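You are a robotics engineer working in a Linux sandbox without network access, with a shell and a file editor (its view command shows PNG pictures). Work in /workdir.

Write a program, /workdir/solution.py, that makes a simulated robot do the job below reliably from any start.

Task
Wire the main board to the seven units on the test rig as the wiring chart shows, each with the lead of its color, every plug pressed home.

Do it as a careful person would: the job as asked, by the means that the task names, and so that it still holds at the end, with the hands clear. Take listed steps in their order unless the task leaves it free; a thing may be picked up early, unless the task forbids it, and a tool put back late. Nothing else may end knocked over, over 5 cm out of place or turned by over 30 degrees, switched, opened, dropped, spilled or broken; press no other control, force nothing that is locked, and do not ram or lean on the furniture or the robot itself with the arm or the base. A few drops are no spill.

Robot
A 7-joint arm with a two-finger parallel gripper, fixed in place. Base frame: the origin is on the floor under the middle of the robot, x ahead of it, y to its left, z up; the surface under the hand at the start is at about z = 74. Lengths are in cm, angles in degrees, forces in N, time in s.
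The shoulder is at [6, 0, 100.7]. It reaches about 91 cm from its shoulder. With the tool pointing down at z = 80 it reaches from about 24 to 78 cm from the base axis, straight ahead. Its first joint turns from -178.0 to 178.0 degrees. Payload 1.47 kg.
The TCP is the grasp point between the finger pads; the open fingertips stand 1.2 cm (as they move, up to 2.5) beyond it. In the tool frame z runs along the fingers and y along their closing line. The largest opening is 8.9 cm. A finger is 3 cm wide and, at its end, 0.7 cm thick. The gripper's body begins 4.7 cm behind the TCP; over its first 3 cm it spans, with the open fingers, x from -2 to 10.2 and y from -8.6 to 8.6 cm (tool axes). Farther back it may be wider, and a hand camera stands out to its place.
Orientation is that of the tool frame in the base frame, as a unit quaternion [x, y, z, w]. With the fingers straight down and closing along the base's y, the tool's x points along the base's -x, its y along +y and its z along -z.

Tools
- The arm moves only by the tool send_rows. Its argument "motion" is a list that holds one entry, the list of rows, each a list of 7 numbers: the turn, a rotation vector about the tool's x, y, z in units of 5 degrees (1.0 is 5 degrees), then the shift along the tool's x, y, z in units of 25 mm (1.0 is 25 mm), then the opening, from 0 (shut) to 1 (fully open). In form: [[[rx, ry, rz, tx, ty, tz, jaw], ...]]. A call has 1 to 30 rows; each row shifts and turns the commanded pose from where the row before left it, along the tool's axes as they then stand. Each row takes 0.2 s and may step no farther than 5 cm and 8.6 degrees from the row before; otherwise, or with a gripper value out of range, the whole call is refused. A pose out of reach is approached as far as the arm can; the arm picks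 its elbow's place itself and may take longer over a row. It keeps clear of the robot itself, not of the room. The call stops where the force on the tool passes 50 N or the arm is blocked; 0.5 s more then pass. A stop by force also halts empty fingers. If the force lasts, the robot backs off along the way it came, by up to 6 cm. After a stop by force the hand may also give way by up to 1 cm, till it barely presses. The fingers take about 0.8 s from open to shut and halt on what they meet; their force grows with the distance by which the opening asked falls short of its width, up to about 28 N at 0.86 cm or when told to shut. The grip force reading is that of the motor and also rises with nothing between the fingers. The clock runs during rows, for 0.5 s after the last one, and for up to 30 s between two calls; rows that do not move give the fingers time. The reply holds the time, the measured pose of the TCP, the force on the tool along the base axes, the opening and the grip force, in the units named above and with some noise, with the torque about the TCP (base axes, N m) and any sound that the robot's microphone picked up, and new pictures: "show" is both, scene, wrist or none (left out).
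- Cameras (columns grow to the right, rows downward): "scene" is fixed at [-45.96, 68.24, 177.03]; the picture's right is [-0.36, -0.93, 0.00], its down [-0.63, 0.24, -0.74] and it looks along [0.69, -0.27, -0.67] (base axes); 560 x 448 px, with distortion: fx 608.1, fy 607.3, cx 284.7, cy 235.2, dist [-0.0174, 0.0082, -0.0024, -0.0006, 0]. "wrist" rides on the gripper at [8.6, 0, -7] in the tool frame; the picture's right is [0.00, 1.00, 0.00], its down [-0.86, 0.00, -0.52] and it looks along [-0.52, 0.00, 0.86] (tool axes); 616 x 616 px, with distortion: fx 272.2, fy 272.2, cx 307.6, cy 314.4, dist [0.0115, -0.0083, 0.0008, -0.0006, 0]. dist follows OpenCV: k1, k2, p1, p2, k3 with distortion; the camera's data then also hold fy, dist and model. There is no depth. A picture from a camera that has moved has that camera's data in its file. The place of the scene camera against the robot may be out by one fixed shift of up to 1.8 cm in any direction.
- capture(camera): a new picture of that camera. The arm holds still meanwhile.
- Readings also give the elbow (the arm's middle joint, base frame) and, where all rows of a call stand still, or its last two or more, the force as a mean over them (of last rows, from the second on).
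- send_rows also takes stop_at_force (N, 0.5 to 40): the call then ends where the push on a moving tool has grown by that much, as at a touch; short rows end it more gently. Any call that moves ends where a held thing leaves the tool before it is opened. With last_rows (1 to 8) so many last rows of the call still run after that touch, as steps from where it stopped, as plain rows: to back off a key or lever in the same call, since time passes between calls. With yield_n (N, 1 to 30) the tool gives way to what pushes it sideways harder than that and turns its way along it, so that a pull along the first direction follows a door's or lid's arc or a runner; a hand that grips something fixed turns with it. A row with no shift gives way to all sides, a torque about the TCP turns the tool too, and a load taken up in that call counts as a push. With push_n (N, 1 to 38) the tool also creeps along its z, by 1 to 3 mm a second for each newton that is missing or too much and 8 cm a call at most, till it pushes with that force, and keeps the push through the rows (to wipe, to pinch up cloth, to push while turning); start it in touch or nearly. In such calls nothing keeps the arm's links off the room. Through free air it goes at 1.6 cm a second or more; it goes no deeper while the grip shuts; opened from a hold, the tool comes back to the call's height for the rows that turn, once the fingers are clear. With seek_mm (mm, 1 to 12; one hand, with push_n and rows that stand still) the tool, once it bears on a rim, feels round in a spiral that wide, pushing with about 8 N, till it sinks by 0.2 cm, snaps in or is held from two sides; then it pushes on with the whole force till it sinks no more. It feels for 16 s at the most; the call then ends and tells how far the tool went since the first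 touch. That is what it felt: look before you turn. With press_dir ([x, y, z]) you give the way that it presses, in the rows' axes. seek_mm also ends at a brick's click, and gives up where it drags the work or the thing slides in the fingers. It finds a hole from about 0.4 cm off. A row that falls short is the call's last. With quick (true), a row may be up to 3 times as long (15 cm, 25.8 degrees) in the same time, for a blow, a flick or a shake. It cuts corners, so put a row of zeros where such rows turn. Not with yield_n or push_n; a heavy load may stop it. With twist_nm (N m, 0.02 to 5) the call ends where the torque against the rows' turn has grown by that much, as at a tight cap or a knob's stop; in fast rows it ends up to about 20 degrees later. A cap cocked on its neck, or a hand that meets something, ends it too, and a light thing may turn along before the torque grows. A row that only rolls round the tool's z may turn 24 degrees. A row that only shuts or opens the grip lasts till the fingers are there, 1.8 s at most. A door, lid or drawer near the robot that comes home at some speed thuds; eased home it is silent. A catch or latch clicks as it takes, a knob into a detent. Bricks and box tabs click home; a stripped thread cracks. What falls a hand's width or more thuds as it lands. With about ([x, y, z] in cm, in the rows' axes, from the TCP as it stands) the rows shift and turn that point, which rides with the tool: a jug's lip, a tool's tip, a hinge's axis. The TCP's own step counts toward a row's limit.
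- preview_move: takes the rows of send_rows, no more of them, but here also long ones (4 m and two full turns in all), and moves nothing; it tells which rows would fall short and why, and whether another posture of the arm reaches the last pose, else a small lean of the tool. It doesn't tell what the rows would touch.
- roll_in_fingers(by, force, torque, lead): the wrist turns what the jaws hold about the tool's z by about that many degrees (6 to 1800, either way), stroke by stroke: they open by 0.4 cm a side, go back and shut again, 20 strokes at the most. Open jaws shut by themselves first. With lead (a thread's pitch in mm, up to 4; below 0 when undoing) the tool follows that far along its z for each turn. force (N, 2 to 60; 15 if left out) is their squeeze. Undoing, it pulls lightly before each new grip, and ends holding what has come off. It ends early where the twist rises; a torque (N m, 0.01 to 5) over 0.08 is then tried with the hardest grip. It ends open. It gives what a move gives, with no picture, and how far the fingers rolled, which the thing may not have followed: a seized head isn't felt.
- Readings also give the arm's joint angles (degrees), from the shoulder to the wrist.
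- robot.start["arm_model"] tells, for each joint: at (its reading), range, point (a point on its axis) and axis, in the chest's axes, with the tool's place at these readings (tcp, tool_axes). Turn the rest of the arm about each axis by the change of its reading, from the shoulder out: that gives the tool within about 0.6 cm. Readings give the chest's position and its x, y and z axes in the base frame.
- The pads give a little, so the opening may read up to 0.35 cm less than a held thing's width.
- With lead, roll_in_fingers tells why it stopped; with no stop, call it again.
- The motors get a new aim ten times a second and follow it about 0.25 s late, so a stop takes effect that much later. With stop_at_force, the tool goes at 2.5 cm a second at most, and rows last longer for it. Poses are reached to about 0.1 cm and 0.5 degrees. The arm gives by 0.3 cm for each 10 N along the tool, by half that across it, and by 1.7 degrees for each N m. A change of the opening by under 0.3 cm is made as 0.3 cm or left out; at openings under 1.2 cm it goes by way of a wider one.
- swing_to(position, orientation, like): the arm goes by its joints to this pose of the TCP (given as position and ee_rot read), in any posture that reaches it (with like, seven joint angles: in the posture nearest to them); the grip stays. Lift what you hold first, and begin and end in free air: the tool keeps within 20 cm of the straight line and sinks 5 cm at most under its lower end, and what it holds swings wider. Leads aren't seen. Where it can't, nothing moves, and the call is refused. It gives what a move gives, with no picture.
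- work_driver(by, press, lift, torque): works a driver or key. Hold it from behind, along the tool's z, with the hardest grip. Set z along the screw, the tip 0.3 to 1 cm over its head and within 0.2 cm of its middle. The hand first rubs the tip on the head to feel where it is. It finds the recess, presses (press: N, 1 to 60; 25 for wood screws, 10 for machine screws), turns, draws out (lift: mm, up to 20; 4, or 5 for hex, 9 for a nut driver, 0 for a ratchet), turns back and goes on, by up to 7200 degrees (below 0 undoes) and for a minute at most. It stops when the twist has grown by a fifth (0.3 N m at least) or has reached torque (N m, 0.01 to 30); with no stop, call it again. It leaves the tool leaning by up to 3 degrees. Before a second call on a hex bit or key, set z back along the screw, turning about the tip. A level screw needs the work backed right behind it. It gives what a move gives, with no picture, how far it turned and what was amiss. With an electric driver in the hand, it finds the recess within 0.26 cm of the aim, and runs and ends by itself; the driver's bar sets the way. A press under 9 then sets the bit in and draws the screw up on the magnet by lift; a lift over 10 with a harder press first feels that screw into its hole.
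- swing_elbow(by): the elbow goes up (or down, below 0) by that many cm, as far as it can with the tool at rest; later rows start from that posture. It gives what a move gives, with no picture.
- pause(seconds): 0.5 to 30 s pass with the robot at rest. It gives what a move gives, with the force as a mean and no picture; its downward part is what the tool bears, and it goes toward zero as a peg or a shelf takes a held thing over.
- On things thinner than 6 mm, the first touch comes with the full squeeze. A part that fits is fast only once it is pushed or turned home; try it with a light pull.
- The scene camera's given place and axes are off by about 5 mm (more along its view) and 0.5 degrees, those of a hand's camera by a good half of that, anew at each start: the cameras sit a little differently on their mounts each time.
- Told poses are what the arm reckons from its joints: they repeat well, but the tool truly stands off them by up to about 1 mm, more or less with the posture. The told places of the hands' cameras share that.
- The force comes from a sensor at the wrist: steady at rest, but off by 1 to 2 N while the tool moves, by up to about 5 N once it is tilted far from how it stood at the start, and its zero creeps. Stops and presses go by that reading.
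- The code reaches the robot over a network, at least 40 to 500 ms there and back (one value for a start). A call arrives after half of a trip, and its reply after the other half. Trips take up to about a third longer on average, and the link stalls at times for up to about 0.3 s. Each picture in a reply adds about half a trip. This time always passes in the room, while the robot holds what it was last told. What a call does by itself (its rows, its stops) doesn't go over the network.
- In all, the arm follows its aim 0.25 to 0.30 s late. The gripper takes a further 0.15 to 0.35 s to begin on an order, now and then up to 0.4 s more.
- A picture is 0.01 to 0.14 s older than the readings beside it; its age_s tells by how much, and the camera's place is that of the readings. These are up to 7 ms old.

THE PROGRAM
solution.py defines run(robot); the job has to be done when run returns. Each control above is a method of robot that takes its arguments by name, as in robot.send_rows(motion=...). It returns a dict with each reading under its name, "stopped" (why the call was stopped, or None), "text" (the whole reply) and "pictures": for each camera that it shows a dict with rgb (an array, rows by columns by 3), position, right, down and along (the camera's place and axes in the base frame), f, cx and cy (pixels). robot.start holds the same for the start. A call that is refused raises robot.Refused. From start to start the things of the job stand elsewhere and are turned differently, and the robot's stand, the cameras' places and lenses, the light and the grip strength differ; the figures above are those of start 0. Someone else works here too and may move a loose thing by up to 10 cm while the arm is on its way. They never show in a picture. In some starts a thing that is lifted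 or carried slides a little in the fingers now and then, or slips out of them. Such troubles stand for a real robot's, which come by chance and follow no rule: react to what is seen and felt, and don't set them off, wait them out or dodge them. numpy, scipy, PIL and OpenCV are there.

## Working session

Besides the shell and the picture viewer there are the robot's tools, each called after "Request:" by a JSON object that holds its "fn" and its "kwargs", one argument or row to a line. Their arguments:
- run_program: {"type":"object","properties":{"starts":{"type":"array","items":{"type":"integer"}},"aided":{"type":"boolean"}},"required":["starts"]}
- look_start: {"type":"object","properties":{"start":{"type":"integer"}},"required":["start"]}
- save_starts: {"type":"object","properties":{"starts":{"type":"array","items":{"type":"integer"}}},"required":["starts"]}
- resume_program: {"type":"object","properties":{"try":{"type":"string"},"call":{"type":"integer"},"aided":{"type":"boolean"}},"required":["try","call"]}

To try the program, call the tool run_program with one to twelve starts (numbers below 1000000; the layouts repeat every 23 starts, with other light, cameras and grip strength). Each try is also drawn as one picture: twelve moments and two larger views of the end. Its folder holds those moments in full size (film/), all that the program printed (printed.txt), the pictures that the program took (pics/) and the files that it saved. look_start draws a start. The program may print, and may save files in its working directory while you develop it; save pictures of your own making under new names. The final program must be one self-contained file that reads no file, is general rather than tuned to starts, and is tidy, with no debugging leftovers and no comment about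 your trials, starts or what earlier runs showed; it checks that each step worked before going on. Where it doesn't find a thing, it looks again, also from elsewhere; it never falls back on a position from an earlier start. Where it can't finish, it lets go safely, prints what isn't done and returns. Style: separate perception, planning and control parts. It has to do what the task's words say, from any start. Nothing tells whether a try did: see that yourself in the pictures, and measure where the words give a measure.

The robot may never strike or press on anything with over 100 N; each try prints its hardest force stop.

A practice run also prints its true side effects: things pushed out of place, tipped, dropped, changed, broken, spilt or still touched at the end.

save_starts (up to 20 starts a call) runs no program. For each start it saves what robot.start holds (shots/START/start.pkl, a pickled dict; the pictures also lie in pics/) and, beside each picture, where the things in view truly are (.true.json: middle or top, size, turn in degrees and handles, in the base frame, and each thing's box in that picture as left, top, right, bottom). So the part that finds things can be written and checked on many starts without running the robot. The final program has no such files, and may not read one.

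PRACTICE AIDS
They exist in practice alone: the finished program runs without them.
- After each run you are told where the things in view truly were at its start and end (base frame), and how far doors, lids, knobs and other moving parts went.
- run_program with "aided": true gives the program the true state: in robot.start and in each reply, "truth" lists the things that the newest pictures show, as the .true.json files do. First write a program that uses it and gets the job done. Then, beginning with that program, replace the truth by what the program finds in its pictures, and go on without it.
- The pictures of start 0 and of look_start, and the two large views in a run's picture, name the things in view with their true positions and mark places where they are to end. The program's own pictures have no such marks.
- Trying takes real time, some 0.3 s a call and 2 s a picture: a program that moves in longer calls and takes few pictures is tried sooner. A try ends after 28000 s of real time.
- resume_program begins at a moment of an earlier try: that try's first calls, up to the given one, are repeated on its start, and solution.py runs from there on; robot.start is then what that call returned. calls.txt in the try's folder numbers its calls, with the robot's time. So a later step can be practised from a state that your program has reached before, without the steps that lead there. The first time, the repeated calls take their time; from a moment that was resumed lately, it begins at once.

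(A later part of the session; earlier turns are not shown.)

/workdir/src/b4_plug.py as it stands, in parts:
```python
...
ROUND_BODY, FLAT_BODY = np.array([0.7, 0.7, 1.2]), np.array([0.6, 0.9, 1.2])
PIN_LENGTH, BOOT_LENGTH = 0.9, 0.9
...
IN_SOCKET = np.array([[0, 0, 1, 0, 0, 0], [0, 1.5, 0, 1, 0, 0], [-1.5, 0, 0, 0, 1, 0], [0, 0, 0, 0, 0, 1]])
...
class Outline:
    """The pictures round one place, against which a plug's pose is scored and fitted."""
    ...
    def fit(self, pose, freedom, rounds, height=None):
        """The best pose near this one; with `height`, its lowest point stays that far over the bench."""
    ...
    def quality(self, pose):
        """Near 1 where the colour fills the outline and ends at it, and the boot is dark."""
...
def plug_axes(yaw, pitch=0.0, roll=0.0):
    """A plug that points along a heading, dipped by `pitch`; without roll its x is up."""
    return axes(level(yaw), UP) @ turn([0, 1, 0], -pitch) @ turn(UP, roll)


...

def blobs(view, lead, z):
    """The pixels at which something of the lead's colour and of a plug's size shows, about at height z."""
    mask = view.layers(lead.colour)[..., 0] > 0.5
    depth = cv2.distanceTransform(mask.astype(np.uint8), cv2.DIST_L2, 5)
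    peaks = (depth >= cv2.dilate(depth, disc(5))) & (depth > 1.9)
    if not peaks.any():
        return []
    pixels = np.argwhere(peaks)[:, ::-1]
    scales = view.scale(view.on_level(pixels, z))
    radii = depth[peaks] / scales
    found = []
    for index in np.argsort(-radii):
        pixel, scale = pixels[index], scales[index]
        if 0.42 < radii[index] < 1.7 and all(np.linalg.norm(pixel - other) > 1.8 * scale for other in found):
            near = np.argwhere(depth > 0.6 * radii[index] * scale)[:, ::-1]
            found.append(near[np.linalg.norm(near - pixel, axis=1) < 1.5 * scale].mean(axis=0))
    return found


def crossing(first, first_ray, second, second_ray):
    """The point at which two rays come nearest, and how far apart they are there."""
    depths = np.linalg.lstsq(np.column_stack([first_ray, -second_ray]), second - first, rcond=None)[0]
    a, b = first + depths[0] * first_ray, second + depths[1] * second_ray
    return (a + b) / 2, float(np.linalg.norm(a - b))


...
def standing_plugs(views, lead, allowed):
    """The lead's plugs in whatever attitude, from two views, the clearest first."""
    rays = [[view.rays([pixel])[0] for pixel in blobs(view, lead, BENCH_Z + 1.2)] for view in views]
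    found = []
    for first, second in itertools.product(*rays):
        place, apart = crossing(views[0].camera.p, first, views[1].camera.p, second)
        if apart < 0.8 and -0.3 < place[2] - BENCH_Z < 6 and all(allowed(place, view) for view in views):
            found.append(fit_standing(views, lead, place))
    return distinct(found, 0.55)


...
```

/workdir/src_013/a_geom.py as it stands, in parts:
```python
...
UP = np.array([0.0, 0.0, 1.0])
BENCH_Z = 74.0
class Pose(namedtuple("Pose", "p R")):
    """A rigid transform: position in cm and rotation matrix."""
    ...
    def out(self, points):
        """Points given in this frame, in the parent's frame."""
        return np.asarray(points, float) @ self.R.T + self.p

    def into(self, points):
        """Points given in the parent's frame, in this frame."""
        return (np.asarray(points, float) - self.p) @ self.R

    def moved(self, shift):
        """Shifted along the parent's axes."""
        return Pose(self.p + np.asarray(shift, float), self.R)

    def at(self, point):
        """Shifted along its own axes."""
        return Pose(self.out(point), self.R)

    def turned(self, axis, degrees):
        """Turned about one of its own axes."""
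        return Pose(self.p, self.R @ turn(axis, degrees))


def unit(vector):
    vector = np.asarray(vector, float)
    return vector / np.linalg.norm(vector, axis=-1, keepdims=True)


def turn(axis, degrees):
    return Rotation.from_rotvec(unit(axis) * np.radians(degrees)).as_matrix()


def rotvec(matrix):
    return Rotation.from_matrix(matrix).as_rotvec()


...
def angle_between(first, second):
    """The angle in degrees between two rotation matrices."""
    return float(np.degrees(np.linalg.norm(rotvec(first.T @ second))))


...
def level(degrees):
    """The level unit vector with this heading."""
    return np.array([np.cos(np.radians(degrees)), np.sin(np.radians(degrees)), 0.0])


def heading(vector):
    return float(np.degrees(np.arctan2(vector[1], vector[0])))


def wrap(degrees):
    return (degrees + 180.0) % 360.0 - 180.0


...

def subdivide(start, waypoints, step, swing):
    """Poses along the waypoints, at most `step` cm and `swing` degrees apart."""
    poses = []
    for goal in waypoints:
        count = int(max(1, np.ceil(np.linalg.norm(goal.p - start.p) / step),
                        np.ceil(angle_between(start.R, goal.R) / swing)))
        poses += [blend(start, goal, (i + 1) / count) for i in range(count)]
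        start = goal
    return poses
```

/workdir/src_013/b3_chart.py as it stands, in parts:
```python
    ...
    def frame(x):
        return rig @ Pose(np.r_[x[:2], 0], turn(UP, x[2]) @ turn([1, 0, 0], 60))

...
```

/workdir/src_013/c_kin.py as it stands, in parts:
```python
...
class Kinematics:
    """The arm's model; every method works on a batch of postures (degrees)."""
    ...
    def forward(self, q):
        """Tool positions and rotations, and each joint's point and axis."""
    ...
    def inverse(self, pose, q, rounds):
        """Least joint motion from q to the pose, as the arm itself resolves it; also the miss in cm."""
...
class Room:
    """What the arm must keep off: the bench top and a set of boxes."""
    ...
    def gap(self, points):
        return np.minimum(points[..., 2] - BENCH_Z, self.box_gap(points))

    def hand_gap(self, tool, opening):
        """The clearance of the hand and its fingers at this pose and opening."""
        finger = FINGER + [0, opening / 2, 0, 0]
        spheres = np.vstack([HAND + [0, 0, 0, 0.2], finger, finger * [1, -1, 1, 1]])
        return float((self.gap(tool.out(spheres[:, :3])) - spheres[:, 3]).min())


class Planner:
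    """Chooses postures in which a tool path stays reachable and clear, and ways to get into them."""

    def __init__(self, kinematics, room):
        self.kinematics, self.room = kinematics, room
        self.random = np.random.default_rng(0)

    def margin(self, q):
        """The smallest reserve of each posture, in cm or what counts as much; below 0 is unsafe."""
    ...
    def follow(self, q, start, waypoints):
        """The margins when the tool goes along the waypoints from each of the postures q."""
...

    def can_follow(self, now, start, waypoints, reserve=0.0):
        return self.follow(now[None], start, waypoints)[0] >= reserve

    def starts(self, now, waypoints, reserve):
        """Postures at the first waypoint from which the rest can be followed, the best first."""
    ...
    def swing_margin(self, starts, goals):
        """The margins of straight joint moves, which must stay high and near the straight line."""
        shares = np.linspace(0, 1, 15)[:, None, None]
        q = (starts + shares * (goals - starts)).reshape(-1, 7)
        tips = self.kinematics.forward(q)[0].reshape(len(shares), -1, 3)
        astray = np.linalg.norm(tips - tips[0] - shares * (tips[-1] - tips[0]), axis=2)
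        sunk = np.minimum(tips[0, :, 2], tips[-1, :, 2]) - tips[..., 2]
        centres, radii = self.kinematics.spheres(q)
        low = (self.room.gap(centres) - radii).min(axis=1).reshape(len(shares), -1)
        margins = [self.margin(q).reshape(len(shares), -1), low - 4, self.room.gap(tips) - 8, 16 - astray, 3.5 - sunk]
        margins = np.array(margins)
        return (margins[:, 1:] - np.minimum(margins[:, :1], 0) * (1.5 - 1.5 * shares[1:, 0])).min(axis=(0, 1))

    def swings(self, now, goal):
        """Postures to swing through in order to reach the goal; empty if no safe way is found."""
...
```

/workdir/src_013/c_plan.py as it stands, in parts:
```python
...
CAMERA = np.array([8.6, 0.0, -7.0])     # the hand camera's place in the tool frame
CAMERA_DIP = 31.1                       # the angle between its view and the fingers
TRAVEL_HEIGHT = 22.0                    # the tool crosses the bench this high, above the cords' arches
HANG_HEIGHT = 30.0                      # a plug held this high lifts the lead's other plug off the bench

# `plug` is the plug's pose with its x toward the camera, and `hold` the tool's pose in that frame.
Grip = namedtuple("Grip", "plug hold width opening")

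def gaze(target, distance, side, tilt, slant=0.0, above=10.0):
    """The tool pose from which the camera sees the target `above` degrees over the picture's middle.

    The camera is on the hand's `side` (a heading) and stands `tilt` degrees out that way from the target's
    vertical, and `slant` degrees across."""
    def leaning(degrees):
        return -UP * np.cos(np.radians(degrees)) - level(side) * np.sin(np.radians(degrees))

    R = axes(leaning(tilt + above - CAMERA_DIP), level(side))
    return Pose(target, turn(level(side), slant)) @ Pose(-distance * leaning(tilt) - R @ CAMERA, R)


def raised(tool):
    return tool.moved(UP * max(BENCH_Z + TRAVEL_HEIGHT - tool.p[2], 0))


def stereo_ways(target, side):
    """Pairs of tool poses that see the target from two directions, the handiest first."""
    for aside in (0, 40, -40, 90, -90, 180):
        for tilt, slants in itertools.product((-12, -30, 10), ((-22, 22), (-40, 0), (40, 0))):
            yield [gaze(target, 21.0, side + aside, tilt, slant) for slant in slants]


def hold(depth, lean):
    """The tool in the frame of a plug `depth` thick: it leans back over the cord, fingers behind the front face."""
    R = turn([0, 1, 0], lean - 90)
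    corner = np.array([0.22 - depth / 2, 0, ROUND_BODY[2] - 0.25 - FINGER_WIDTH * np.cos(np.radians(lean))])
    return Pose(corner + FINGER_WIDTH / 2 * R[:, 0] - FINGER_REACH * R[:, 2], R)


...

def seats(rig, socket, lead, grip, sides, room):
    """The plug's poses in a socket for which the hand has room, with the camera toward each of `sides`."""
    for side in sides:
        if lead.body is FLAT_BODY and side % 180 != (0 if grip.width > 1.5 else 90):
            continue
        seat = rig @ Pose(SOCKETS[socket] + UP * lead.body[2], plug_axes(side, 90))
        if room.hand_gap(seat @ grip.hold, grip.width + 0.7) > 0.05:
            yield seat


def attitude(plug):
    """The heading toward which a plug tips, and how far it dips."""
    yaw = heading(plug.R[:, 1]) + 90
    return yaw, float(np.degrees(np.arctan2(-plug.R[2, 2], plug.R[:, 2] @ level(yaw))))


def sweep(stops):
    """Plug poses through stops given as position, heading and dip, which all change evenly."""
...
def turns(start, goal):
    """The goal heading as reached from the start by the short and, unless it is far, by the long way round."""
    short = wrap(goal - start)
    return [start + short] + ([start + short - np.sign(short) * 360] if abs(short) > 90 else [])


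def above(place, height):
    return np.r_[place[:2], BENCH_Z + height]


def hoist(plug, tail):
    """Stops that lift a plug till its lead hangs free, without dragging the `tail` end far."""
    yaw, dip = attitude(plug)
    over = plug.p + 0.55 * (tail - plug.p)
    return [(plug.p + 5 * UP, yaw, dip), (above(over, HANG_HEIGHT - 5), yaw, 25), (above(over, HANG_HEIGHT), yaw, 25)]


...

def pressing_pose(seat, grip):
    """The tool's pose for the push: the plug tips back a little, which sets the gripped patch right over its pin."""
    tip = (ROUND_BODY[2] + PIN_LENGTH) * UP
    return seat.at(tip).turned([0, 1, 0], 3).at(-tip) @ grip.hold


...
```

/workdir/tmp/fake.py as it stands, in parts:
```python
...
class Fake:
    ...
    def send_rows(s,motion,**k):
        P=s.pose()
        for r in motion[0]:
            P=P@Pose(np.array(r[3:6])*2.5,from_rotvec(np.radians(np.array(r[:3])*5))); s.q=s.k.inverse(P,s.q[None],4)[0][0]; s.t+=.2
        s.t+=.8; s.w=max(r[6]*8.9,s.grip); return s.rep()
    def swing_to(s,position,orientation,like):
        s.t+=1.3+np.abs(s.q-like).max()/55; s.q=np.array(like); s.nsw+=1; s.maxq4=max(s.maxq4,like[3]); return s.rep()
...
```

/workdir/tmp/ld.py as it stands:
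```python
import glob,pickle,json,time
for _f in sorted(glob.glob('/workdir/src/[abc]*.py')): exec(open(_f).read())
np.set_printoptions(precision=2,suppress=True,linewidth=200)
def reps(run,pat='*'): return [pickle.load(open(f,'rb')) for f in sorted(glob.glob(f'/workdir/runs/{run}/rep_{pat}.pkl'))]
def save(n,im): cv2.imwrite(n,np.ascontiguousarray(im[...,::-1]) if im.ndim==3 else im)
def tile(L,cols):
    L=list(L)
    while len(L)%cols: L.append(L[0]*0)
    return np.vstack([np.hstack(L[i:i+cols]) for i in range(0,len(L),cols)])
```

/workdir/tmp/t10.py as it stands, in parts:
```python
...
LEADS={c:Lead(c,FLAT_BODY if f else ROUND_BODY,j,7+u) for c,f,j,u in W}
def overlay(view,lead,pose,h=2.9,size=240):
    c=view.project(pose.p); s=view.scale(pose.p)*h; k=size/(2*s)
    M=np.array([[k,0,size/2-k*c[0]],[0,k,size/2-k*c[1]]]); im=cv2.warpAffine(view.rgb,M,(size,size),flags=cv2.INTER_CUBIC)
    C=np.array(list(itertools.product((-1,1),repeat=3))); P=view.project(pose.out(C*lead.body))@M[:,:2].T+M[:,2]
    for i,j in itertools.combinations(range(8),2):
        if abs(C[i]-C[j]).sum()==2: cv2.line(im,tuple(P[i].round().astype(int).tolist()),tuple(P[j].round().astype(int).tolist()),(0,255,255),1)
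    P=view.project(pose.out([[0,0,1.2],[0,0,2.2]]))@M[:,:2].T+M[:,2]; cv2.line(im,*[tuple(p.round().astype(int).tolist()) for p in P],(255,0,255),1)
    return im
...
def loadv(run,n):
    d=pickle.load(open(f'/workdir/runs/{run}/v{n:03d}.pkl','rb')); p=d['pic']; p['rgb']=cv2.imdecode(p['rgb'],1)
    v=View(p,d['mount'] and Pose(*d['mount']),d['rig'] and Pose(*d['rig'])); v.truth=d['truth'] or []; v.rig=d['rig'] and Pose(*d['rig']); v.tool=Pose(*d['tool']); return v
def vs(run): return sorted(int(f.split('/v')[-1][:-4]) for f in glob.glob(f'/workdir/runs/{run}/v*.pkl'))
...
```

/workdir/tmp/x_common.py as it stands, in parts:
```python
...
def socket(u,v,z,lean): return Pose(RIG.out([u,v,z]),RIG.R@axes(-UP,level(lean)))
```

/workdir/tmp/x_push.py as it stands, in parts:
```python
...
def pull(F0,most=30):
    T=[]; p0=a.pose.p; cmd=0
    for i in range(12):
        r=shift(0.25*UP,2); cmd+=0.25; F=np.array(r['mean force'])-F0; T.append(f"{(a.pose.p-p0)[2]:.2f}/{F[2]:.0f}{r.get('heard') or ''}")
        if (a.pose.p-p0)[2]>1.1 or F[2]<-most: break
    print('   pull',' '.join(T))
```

```bash
cd /workdir; cat > tmp/t38.py <<'E'
exec(open('/workdir/tmp/t10.py').read())
import sys
def seat_of(rig,lead,k): return rig@Pose(SOCKETS[k]+UP*lead.body[2],plug_axes(0,90))
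def fit_seated(views,lead,seat):
    rough=Outline(views,lead,seat.p,0.2)
    pose=min((rough.fit(seat.turned(UP,r),IN_SOCKET,3) for r in ((0,) if lead.body is FLAT_BODY else (0,30,60))),key=rough.cost)
    fine=Outline(views,lead,seat.p,0.1)
    pose=fine.fit(pose,IN_SOCKET,5)
    return pose,fine.quality(pose)
if 'NOMAIN' not in globals():
  L=[];t0=time.time()
  for run in sys.argv[1:]:
    views=[loadv(run,k) for k in vs(run)[-4:]]; rig=views[0].rig; print(run)
    for lead in LEADS.values():
        s=f'{lead.colour:7}'
        for k in (lead.board,lead.unit):
            seat=seat_of(rig,lead,k); P,q=fit_seated(views,lead,seat)
            t=[t for v in views for t in v.truth if t['name']==lead.colour+' plug' and np.linalg.norm(t['centre']-seat.p)<1.5]
            s+=f' | q {q:.2f} h {P.p[2]-seat.p[2]:5.2f} tilt {np.degrees(np.arccos(-P.R[2,2])):3.0f} '+(f"true {t[0]['centre'][2]-74-SOCKETS[k,2]-1.2:.1f} {t[0]['tilt']:2}" if t else ' '*11)
            if lead.colour=='white': L+=[overlay(v,lead,P,size=160) for v in views]
        print(s)
  save('tmp/o.png',tile(L,8)); print(time.time()-t0)
E
python tmp/t38.py 013_start0 013_start1 013_start3 013_start11
```

```text
013_start0
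blue    | q -0.25 h  0.03 tilt  11             | q -0.18 h  0.36 tilt  16            
red     | q 0.35 h  0.10 tilt   1 true 0.0  2 | q 0.83 h -0.06 tilt   2 true -0.0  2
purple  | q -0.26 h -0.27 tilt   7             | q 0.72 h -0.01 tilt   6 true 0.1  3
yellow  | q 0.77 h  0.22 tilt   3 true 0.0  2 | q 0.49 h  0.08 tilt   4 true -0.0  4
white   | q 0.06 h  0.42 tilt   2 true 0.2  2 | q 0.18 h  0.06 tilt   4 true -0.0  3
green   | q -0.03 h  0.93 tilt  14             | q 0.78 h  0.68 tilt  11            
orange  | q 0.74 h  0.31 tilt   5             | q 0.23 h  0.18 tilt   4            
013_start1
blue    | q -0.25 h  0.03 tilt  11             | q 0.74 h  0.20 tilt   3 true 0.3  3
red     | q 0.76 h  0.19 tilt   2 true 0.0  3 | q 0.84 h -0.11 tilt   2 true -0.0  1
purple  | q -0.26 h -0.27 tilt   7             | q -0.24 h  0.29 tilt  16            
yellow  | q 0.76 h  0.10 tilt   2 true 0.0  1 | q 0.37 h  0.05 tilt   3 true -0.0  3
white   | q 0.13 h  0.05 tilt   3 true 0.0  2 | q 0.28 h  0.01 tilt   3 true -0.0  2
green   | q 0.57 h  0.48 tilt   9             | q 0.81 h  0.08 tilt   2            
orange  | q 0.78 h  0.06 tilt   0             | q 0.61 h  0.11 tilt   7            
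013_start3
blue    | q 0.82 h  0.32 tilt   2 true 0.1  3 | q 0.54 h -0.42 tilt   2 true -0.0  0
red     | q 0.81 h  0.29 tilt   2 true 0.0  2 | q 0.73 h  0.02 tilt   0 true -0.0  1
purple  | q 0.75 h  0.31 tilt   3 true 0.0  2 | q 0.78 h  0.23 tilt   8 true 0.2  7
yellow  | q 0.69 h  0.29 tilt   4 true 0.1  4 | q 0.32 h  0.83 tilt   1 true -0.0  3
white   | q 0.14 h  0.06 tilt   2 true 0.0  0 | q 0.26 h -0.07 tilt   1 true -0.0  2
green   | q -0.26 h  0.13 tilt  13             | q -0.22 h  0.94 tilt  28            
orange  | q 0.80 h  0.19 tilt   3             | q 0.83 h -0.06 tilt   2            
013_start11
blue    | q 0.77 h  0.16 tilt   1 true 0.1  3 | q 0.63 h -0.19 tilt   0 true -0.0  2
red     | q 0.84 h  0.04 tilt   1 true 0.0  0 | q 0.75 h  0.07 tilt   4 true -0.0  3
purple  | q 0.77 h  0.07 tilt   2 true 0.0  1 | q 0.42 h  0.06 tilt   5 true -0.0  2
yellow  | q 0.81 h -0.01 tilt   5 true 0.0  3 | q 0.65 h -0.11 tilt   2 true 0.1  1
white   | q -0.11 h -0.04 tilt  11 true 0.2  8 | q 0.20 h -0.02 tilt   1 true -0.0  1
green   | q 0.60 h  0.20 tilt   1             | q 0.89 h -0.12 tilt   5            
orange  | q 0.80 h  0.02 tilt   3             | q 0.67 h -0.17 tilt   3            
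6.088583707809448
```

View /workdir/tmp/o.png

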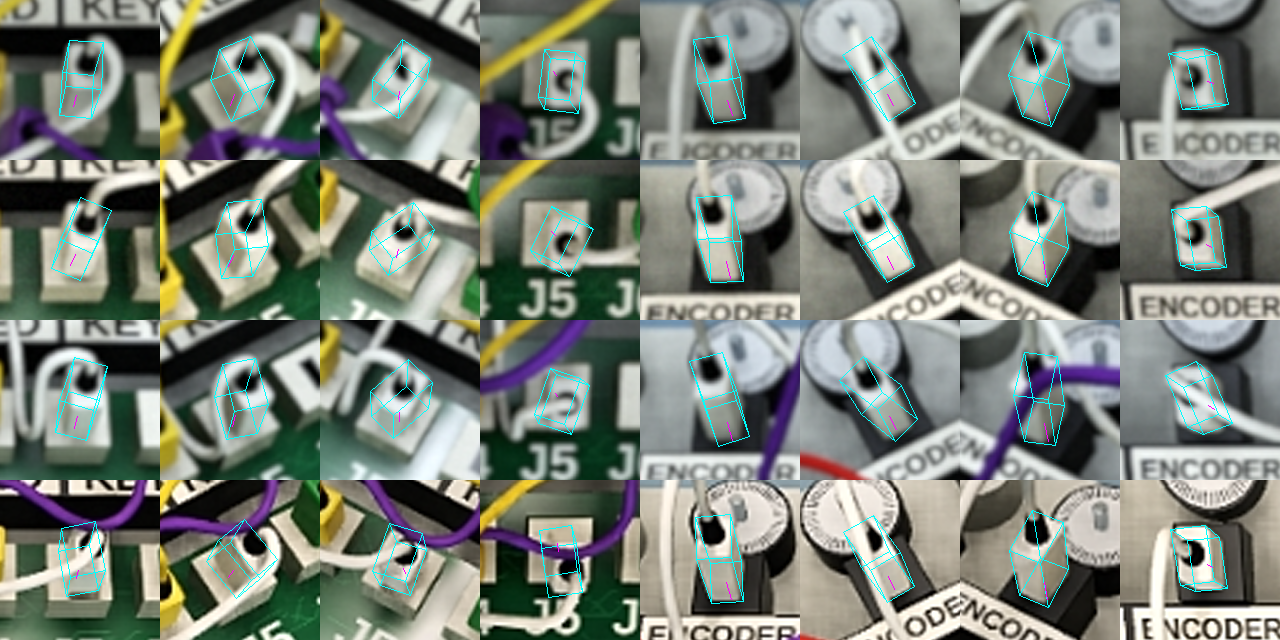

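```bash
cd /workdir; python - <<'E'
def sub(s,a,b):
    assert s.count(a)==1,(s.count(a),a)
    return s.replace(a,b)
# ---------------- geometry
f='/workdir/src/a_geom.py'; s=open(f).read()
s=sub(s,'''def subdivide(''','''def apart(first, second):
    """How far two poses are apart, with 6 degrees counting as 1 cm."""
    return float(np.linalg.norm(first.p - second.p)) + angle_between(first.R, second.R) / 6


def subdivide(''')
open(f,'w').write(s)
# ---------------- plugs
f='/workdir/src/b4_plug.py'; s=open(f).read()
s=sub(s,'''def blobs(''','''def fit_seated(views, lead, seat):
    """The pose of a plug that should stand in its socket, and its quality."""
    rough, fine = (Outline(views, lead, seat.p, pitch) for pitch in (0.2, 0.1))
    pose = fine.fit(min((rough.fit(seat.turned(UP, roll), IN_SOCKET, 3)
                         for roll in ((0,) if lead.body is FLAT_BODY else (0, 30, 60))), key=rough.cost), IN_SOCKET, 5)
    return pose, fine.quality(pose)


def blobs(''')
s=sub(s,'''        place, apart = crossing(views[0].camera.p, first, views[1].camera.p, second)
        if apart < 0.8 and -0.3 < place[2] - BENCH_Z < 6 and''','''        place, miss = crossing(views[0].camera.p, first, views[1].camera.p, second)
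        if miss < 0.8 and -0.3 < place[2] - BENCH_Z < 10 and''')
open(f,'w').write(s)
# ---------------- kinematics
f='/workdir/src/c_kin.py'; s=open(f).read()
s=sub(s,'''    def __init__(self, kinematics, room):
        self.kinematics, self.room = kinematics, room
''','''    def __init__(self, kinematics, room):
        self.kinematics, self.room = kinematics, room
        self.arches = Room()    # where connected cords stand; only a hand that plugs in may go there
''')
s=sub(s,'''        low = (self.room.gap(centres) - radii).min(axis=1).reshape(len(shares), -1)
        margins = [self.margin(q).reshape(len(shares), -1), low - 4, self.room.gap(tips) - 8, 16 - astray, 3.5 - sunk]
        margins = np.array(margins)
''','''        low = (np.minimum(self.room.gap(centres) - 4, self.arches.gap(centres) - 1) - radii).min(axis=1)
        margins = np.array([np.minimum(self.margin(q), low).reshape(len(shares), -1),
                            self.room.gap(tips) - 8, 16 - astray, 3.5 - sunk])
''')
open(f,'w').write(s)
# ---------------- plans
f='/workdir/src/c_plan.py'; s=open(f).read()
s=sub(s,'TRAVEL_HEIGHT = 22.0','TRAVEL_HEIGHT = 25.0')
s=sub(s,'''def gaze(target, distance, side, tilt, slant=0.0, above=10.0):''','''def gaze(target, distance, side, tilt, slant=0.0, above=10.0, roll=0.0):''')
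s=sub(s,'''    vertical, and `slant` degrees across."""''','''    vertical, and `slant` degrees across; `roll` turns the hand about the line of sight."""''')
s=sub(s,'''    return Pose(target, turn(level(side), slant)) @ Pose(-distance * leaning(tilt) - R @ CAMERA, R)''',
'''    swing = Pose(target, turn(level(side), slant) @ turn(leaning(tilt), roll))
    return swing @ Pose(-distance * leaning(tilt) - R @ CAMERA, R)''')
s=sub(s,'''    for aside in (0, 40, -40, 90, -90, 180):
        for tilt, slants in itertools.product((-12, -30, 10), ((-22, 22), (-40, 0), (40, 0))):
            yield [gaze(target, 21.0, side + aside, tilt, slant) for slant in slants]
''','''    for distance, aside in itertools.product((21, 30), (0, 40, -40, 90, -90, 180)):
        for tilt, slants in itertools.product((-12, 10, -30), ((-22, 22), (-40, 0), (40, 0))):
            yield [gaze(target, distance, side + aside, tilt, slant) for slant in slants]
''')
i,j=s.index('def seats('),s.index('def attitude(')
s=s[:i]+'''def plugging_leans(plug):
    """The leans for a plug that is to be pushed in. A reared plug's cord curves up, and the palm must clear it."""
    dip = -np.degrees(np.arcsin(plug.R[2, 2]))
    best = 68 if dip < 3 else np.clip(48 + dip / 2, 53, 68)
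    return [lean for lean in best + np.array([0, -6, 6, -12, -18, 12]) if 46 < lean < 75]


def overhangs(socket, side, room):
    """Whether the hand, with its camera toward `side`, would lean over the plug in the next socket."""
    neighbour = socket + int(np.sign(level(side)[0]))
    return abs(level(side)[0]) > 0.6 and neighbour // COUNT == socket // COUNT and neighbour in room.boxes


def seats(rig, socket, lead, grip, sides, room, careful):
    """The plug's poses in a socket for which the hand has room, with the camera toward each of `sides`."""
    for side in sides:
        if lead.body is FLAT_BODY and side % 180 != (0 if grip.width > 1.5 else 90):
            continue
        seat = rig @ Pose(SOCKETS[socket] + UP * lead.body[2], plug_axes(side, 90))
        if not (careful and overhangs(socket, side, room)) and all(
                room.hand_gap(seat @ grip.hold, grip.width + play) > 0.05 for play in (0, 0.8)):
            yield seat


def seated_grips(rig, lead, socket, room):
    """The grips on a plug that stands in its socket, from the front if possible."""
    for side, lean in itertools.product((-90, -60, -120, 0, 180, 90), (50, 58, 66) if socket < COUNT else (68, 62, 74)):
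        depth, width = 2 * np.roll(lead.body[:2], 1 if side % 180 else 0)
        grip = Grip(None, hold(depth, lean).moved(-0.2 * UP), width, 2.7)
        for seat in seats(rig, socket, lead, grip, [side], room, True):
            yield grip._replace(plug=seat)


'''+s[j:]
i,j=s.index('def hoist('),s.index('def pressing_pose(')
s=s[:i]+'''def on_rig(rig, place):
    along, away, _ = rig.into(place)
    return abs(along) < 23 and -7.5 < away < 14.5


def hoist(rig, plug, tail):
    """Stops that lift a plug till its lead hangs free, without dragging its `tail` far, and take it to the front."""
    yaw, dip = attitude(plug)
    over = plug.p + 0.55 * (tail - plug.p)
    along, away, _ = rig.into(over)
    if on_rig(rig, tail):
        height, route = HANG_HEIGHT + 8, [(along, -14)]
    else:
        along = np.sign(along) * max(abs(along), 31)
        height, route = HANG_HEIGHT, [(along, away), (np.sign(along) * 29, -12)] if away > -7 else []
    return ([(plug.p + 5 * UP, yaw, dip), (above(over, height - 5), yaw, 25), (above(over, height), yaw, 25)]
            + [(rig.out([*place, height]), yaw, 25) for place in route])


def laying_ways(rig, first_stops, outward, landing, last_stops):
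    """Ways that set a hanging lead's free plug down at `landing` and draw the cord out toward `outward`."""
    yaw, place = first_stops[-1][1], rig.out([*landing, 0]) + 7 * outward * rig.R[:, 0]
    for drawing in turns(yaw, heading(outward * rig.R[:, 0])):
        yield sweep(first_stops + [(above(place, HANG_HEIGHT), drawing, 25), (above(place, HANG_HEIGHT - 7), drawing, 25)]
                    + last_stops(drawing))


def ways_to_board(rig, lead, grip, first_stops, room, careful):
    """Ways into the board's socket that leave the other plug lying in front of the rig."""
    along = SOCKETS[lead.board, 0]
    for swing, outward in itertools.product((0, 30, 60, 90, 180), (np.sign(along),) if along else (1, -1)):
        for seat in seats(rig, lead.board, lead, grip, [-90 + outward * (90 - swing)], room, careful):
            def last_stops(drawing):
                yaw = drawing + wrap(attitude(seat)[0] - drawing + outward) - outward
                return [(rig.out([along - 3 * outward, -9, 17]), (drawing + yaw) / 2, 55), (seat.p + 7 * UP, yaw, 90)]

            for way in laying_ways(rig, first_stops, outward, (along - 18 * outward, -16.5), last_stops):
                yield way + [seat]


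def lying(rig, lead, grip, place):
    """The middle of the held plug just before it lies on the bench at a place in the rig's frame."""
    return rig.out([*place, lead.body[:2].sum() - grip.width / 2 + 0.15])


def ways_to_bench(rig, lead, grip, first_stops):
    """Ways that lay the whole lead out along the free strip in front of the rig."""
    for outward in (-1, 1):
        end = lying(rig, lead, grip, (13 * outward, -14))
        yield from laying_ways(rig, first_stops, outward, (-19 * outward, -14),
                               lambda drawing: [(end + 4 * UP, drawing, 0), (end, drawing, 0)])


def ways_aside(rig, lead, grip, anchor):
    """Ways that lay the free plug of a lead that is seated in `anchor` on another part of the strip."""
    yaw, dip = attitude(grip.plug)
    start, base = grip.plug.p, SOCKETS[anchor]
    places = [(base[0] + across, -14 + base[1] / 3) for across in (-15, 15, -7, 7)]
    for end in sorted((lying(rig, lead, grip, place) for place in places if abs(place[0]) < 21),
                      key=lambda end: abs(np.linalg.norm(end - start) - 14)):
        goal = yaw + wrap(heading(end - rig.out(base)) - yaw)
        height = 17 if on_rig(rig, start) else 6
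        yield sweep([(above(start, height), yaw, dip), (above(end, height), goal, 15), (end + 2 * UP, goal, 0), (end, goal, 0)])


def ways_across(rig, lead, grip, anchor, socket, room, careful):
    """Ways that take the free plug of a lead that is seated in `anchor` into its other socket."""
    yaw, dip = attitude(grip.plug)
    toward = np.sign(SOCKETS[socket, 0] - SOCKETS[anchor, 0]) or 1
    sides = [-90 + toward * swing for swing in (0, 30, -30, 60, -60, 90, -90, 180)]
    for seat in seats(rig, socket, lead, grip, sides, room, careful):
        middle = (grip.plug.p + rig.out(SOCKETS[anchor]) + seat.p) / 3
        for goal in turns(yaw, attitude(seat)[0]):
            yield sweep([(grip.plug.p + 4 * UP, yaw, dip),
                         (above(0.6 * grip.plug.p + 0.4 * middle, 14), yaw + 0.15 * (goal - yaw), max(dip, 40)),
                         (above(middle, 19), yaw + 0.7 * (goal - yaw), 80),
                         (above(seat.p, 17), goal, 90)]) + [seat]


'''+s[j:]
s=sub(s,'''    tip = (ROUND_BODY[2] + PIN_LENGTH) * UP
    return seat.at(tip).turned([0, 1, 0], 3).at(-tip) @ grip.hold
''','''    return seat.at(PIN_TIP).turned([0, 1, 0], 3).at(-PIN_TIP) @ grip.hold
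''')
s=sub(s,'''HANG_HEIGHT = 30.0                      # a plug held this high lifts the lead's other plug off the bench
''','''HANG_HEIGHT = 30.0                      # a plug held this high lifts the lead's other plug off the bench
PIN_TIP = (ROUND_BODY[2] + PIN_LENGTH) * UP
''')
open(f,'w').write(s)
E
cat > src/d_arm.py <<'E'


# ---------------------------------------------------------------- control: the arm


class Setback(Exception):
    """A step did not go as planned; the caller looks again and retries."""


class Arm:
    """Sends moves to the robot and keeps its latest readings."""

    FULL_OPENING = 8.9
    # Pushes in N: a pin that has not begun to sink has missed; a plug is home; no push is harder.
    TRIAL_PUSH, HOME_PUSH, HARDEST_PUSH = 16.0, 20.0, 30.0
    # The turns in degrees by which a plug that sticks is rocked about its pin, one after the other.
    ROCKING = (-4, -4, -4, -4, 8, 6, 5, 5, -8)

    def __init__(self, robot, room):
        self.robot = robot
        self.planner = Planner(Kinematics(robot.start), room)
        self.opening = robot.start["width"]
        self.sounds = ""
        self.note(robot.start)

    def note(self, reply):
        self.pose = Pose(np.array(reply["position"], float), Rotation.from_quat(reply["ee_rot"]).as_matrix())
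        self.q = np.array(reply["joint angles"], float)
        self.width = reply["width"]
        self.sounds += str(reply.get("heard") or "")
        return reply

    def motion(self, steps):
        """The rows for steps that are each given in the tool's frame."""
        jaw = float(np.clip(self.opening / self.FULL_OPENING, 0, 1))
        return [[[*(np.degrees(rotvec(step.R)) / 5).tolist(), *(step.p / 2.5).tolist(), jaw] for step in steps]]

    def steps(self, poses):
        return [first.inverse() @ second for first, second in zip([self.pose] + poses, poses)]

    def send(self, steps, **options):
        """Runs one call; returns its reply. Only a touch that was asked for may end it early."""
        reply = self.note(self.robot.send_rows(motion=self.motion(steps), **options))
        if reply["stopped"] and not options:
            raise Setback(f"the arm was stopped: {reply['stopped']}")
        return reply

    def move(self, waypoints, step=4.5):
        """Goes through the waypoints in straight lines."""
        poses = subdivide(self.pose, waypoints, step, 8.0)
        for first in range(0, len(poses), 30):
            part = poses[first:first + 30]
            reply = self.send(self.steps(part))
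            if apart(self.pose, part[-1]) > (0.3 if "out of reach" in reply["text"] else 2.5):
                raise Setback("the arm fell short of its aim")

    def feel(self, goal, step, force):
        """Goes a short way, slowly, till the tool touches something; tells whether it did."""
        return bool(self.send(self.steps(subdivide(self.pose, [goal], step, 8.0)[:30]), stop_at_force=force)["stopped"])

    def can_follow(self, waypoints, reserve=0.0):
        """Whether the arm gets along the waypoints as it stands, by the planner's and by the robot's own reckoning."""
        return (self.planner.follow(self.q[None], self.pose, waypoints)[0] >= reserve
                and "would fall short" not in self.robot.preview_move(motion=self.motion(self.steps(waypoints[:30])))["text"])

    def nudge(self, shift, rock=0.0):
        """Shifts the commanded pose, which differs from the true one under load, and turns it about the tool's y.

        Returns the force felt then."""
        reply = self.send([Pose(self.pose.R.T @ shift, turn([0, 1, 0], rock))] + [STILL] * 3)
        return np.array(reply.get("mean force", reply["ft_force"]), float)

    def jaws(self, opening):
        self.opening = opening
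        self.send([STILL] * 2)

    def picture(self, camera="wrist"):
        reply = self.robot.capture(camera=camera)
        self.sounds += str(reply.get("heard") or "")
        return reply["pictures"][camera]

    def press(self, tip, toward, started=False):
        """Pushes a held plug straight down, step by step, and eases off again; `tip` is its pin's end in the tool frame.

        Sideways forces are given way to, except along `toward` until the pin is in, since the plug could buckle in
        the fingers that way. A plug that sticks is rocked, and a pin that misses its socket is not pushed hard.
        With `started`, the pin is known to be in. Returns how far it sank after the first touch."""
        start, aim, commanded, force = self.pose.p, self.pose.out(tip), np.zeros(3), np.zeros(3)
        rest, heard, touch, sunk, rocks = self.nudge(np.zeros(3)), len(self.sounds), None, 0.0, list(self.ROCKING)
        while commanded[2] > -4 and self.pose.out(tip)[2] > aim[2] - 2.0:
            home = started or "snap" in self.sounds[heard:]
            if force[2] >= (self.HOME_PUSH if home else self.HARDEST_PUSH if sunk > 0.07 else self.TRIAL_PUSH):
                break
            rock = rocks.pop(0) if rocks and force[2] > self.HOME_PUSH else 0.0
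            step = 0.02 * force * [1, 1, 0] - (self.pose.R @ (turn([0, 1, 0], rock) @ tip - tip) if rock else 0.25 * UP)
            if sunk < 0.3 and not home:
                step -= toward * (toward @ (0.02 * force + 0.8 * (self.pose.out(tip) - aim)))
            commanded += step
            force = self.nudge(step, rock) - rest
            if touch is None and force[2] > 2.5:
                touch = self.pose.out(tip)[2]
            sunk = 0.0 if touch is None else touch - self.pose.out(tip)[2]
        self.nudge(self.pose.p - start - commanded)
        return sunk

    def holds_fast(self):
        """Whether the held plug stands a light pull."""
        rest, height, pulled, force = self.nudge(np.zeros(3)), self.pose.p[2], 0.0, 0.0
        while force < 3.5 and pulled < 0.6:
            pulled += 0.12
            force = (rest - self.nudge(0.12 * UP))[2]
        fast = force >= 3.5 and self.pose.p[2] < height + 0.15
        self.nudge(-pulled * UP)
        return fast

    def rise(self):
        if raised(self.pose).p[2] > self.pose.p[2] + 1:
            self.move([raised(self.pose)])

    def swing(self, posture):
        position, R = self.planner.kinematics.forward(posture[None])[:2]
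        reply = self.note(self.robot.swing_to(position=position[0].tolist(), like=posture.tolist(),
                                              orientation=Rotation.from_matrix(R[0]).as_quat().tolist()))
        if reply["stopped"]:
            raise Setback(f"the arm was stopped: {reply['stopped']}")

    def reach(self, way, reserve=0.5):
        """Brings the tool to a way's first pose, in a posture that suits the rest; tells whether there is one."""
        turning, onward = angle_between(way[0].R, self.pose.R), way[1:] + [raised(way[-1])]
        near = np.linalg.norm(way[0].p - self.pose.p) < 16 and turning < 70
        lead_in = [way[0]] if near else [raised(self.pose), raised(way[0]), way[0]]
        if turning < 110 and self.can_follow(lead_in + onward, 2.0):
            self.move(lead_in)
            return True
        for posture in self.planner.starts(self.q, [raised(way[0]), way[0]] + onward, reserve)[:4]:
            self.rise()
            try:
                stops = self.planner.swings(self.q, posture)
                for stop in stops:
                    self.swing(stop)
            except self.robot.Refused:
                continue
            if stops and self.can_follow([way[0]] + onward):
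                self.move([way[0]])
                return True
        return False

    def reach_any(self, ways):
        """Goes to the start of the first of these ways that is clear and that the arm can follow, and returns it."""
        for way in ways:
            if min(room.hand_gap(pose, 3.0) for pose in way for room in (self.planner.room, self.planner.arches)) > 2:
                if self.reach(way):
                    return way
        raise Setback("the arm finds no pose from which to look")
E
python - <<'E'
def sub(s,a,b):
    assert s.count(a)==1,(s.count(a),a)
    return s.replace(a,b)
f='/workdir/src/a_geom.py'; s=open(f).read()
s=sub(s,'''def unit(vector):''','''STILL = Pose(np.zeros(3), np.eye(3))


def unit(vector):''')
open(f,'w').write(s)
f='/workdir/src/c_kin.py'; s=open(f).read()
s=sub(s,'''    def can_follow(self, now, start, waypoints, reserve=0.0):
        return self.follow(now[None], start, waypoints)[0] >= reserve

''','')
open(f,'w').write(s)
E
```

```text
(no output)
```

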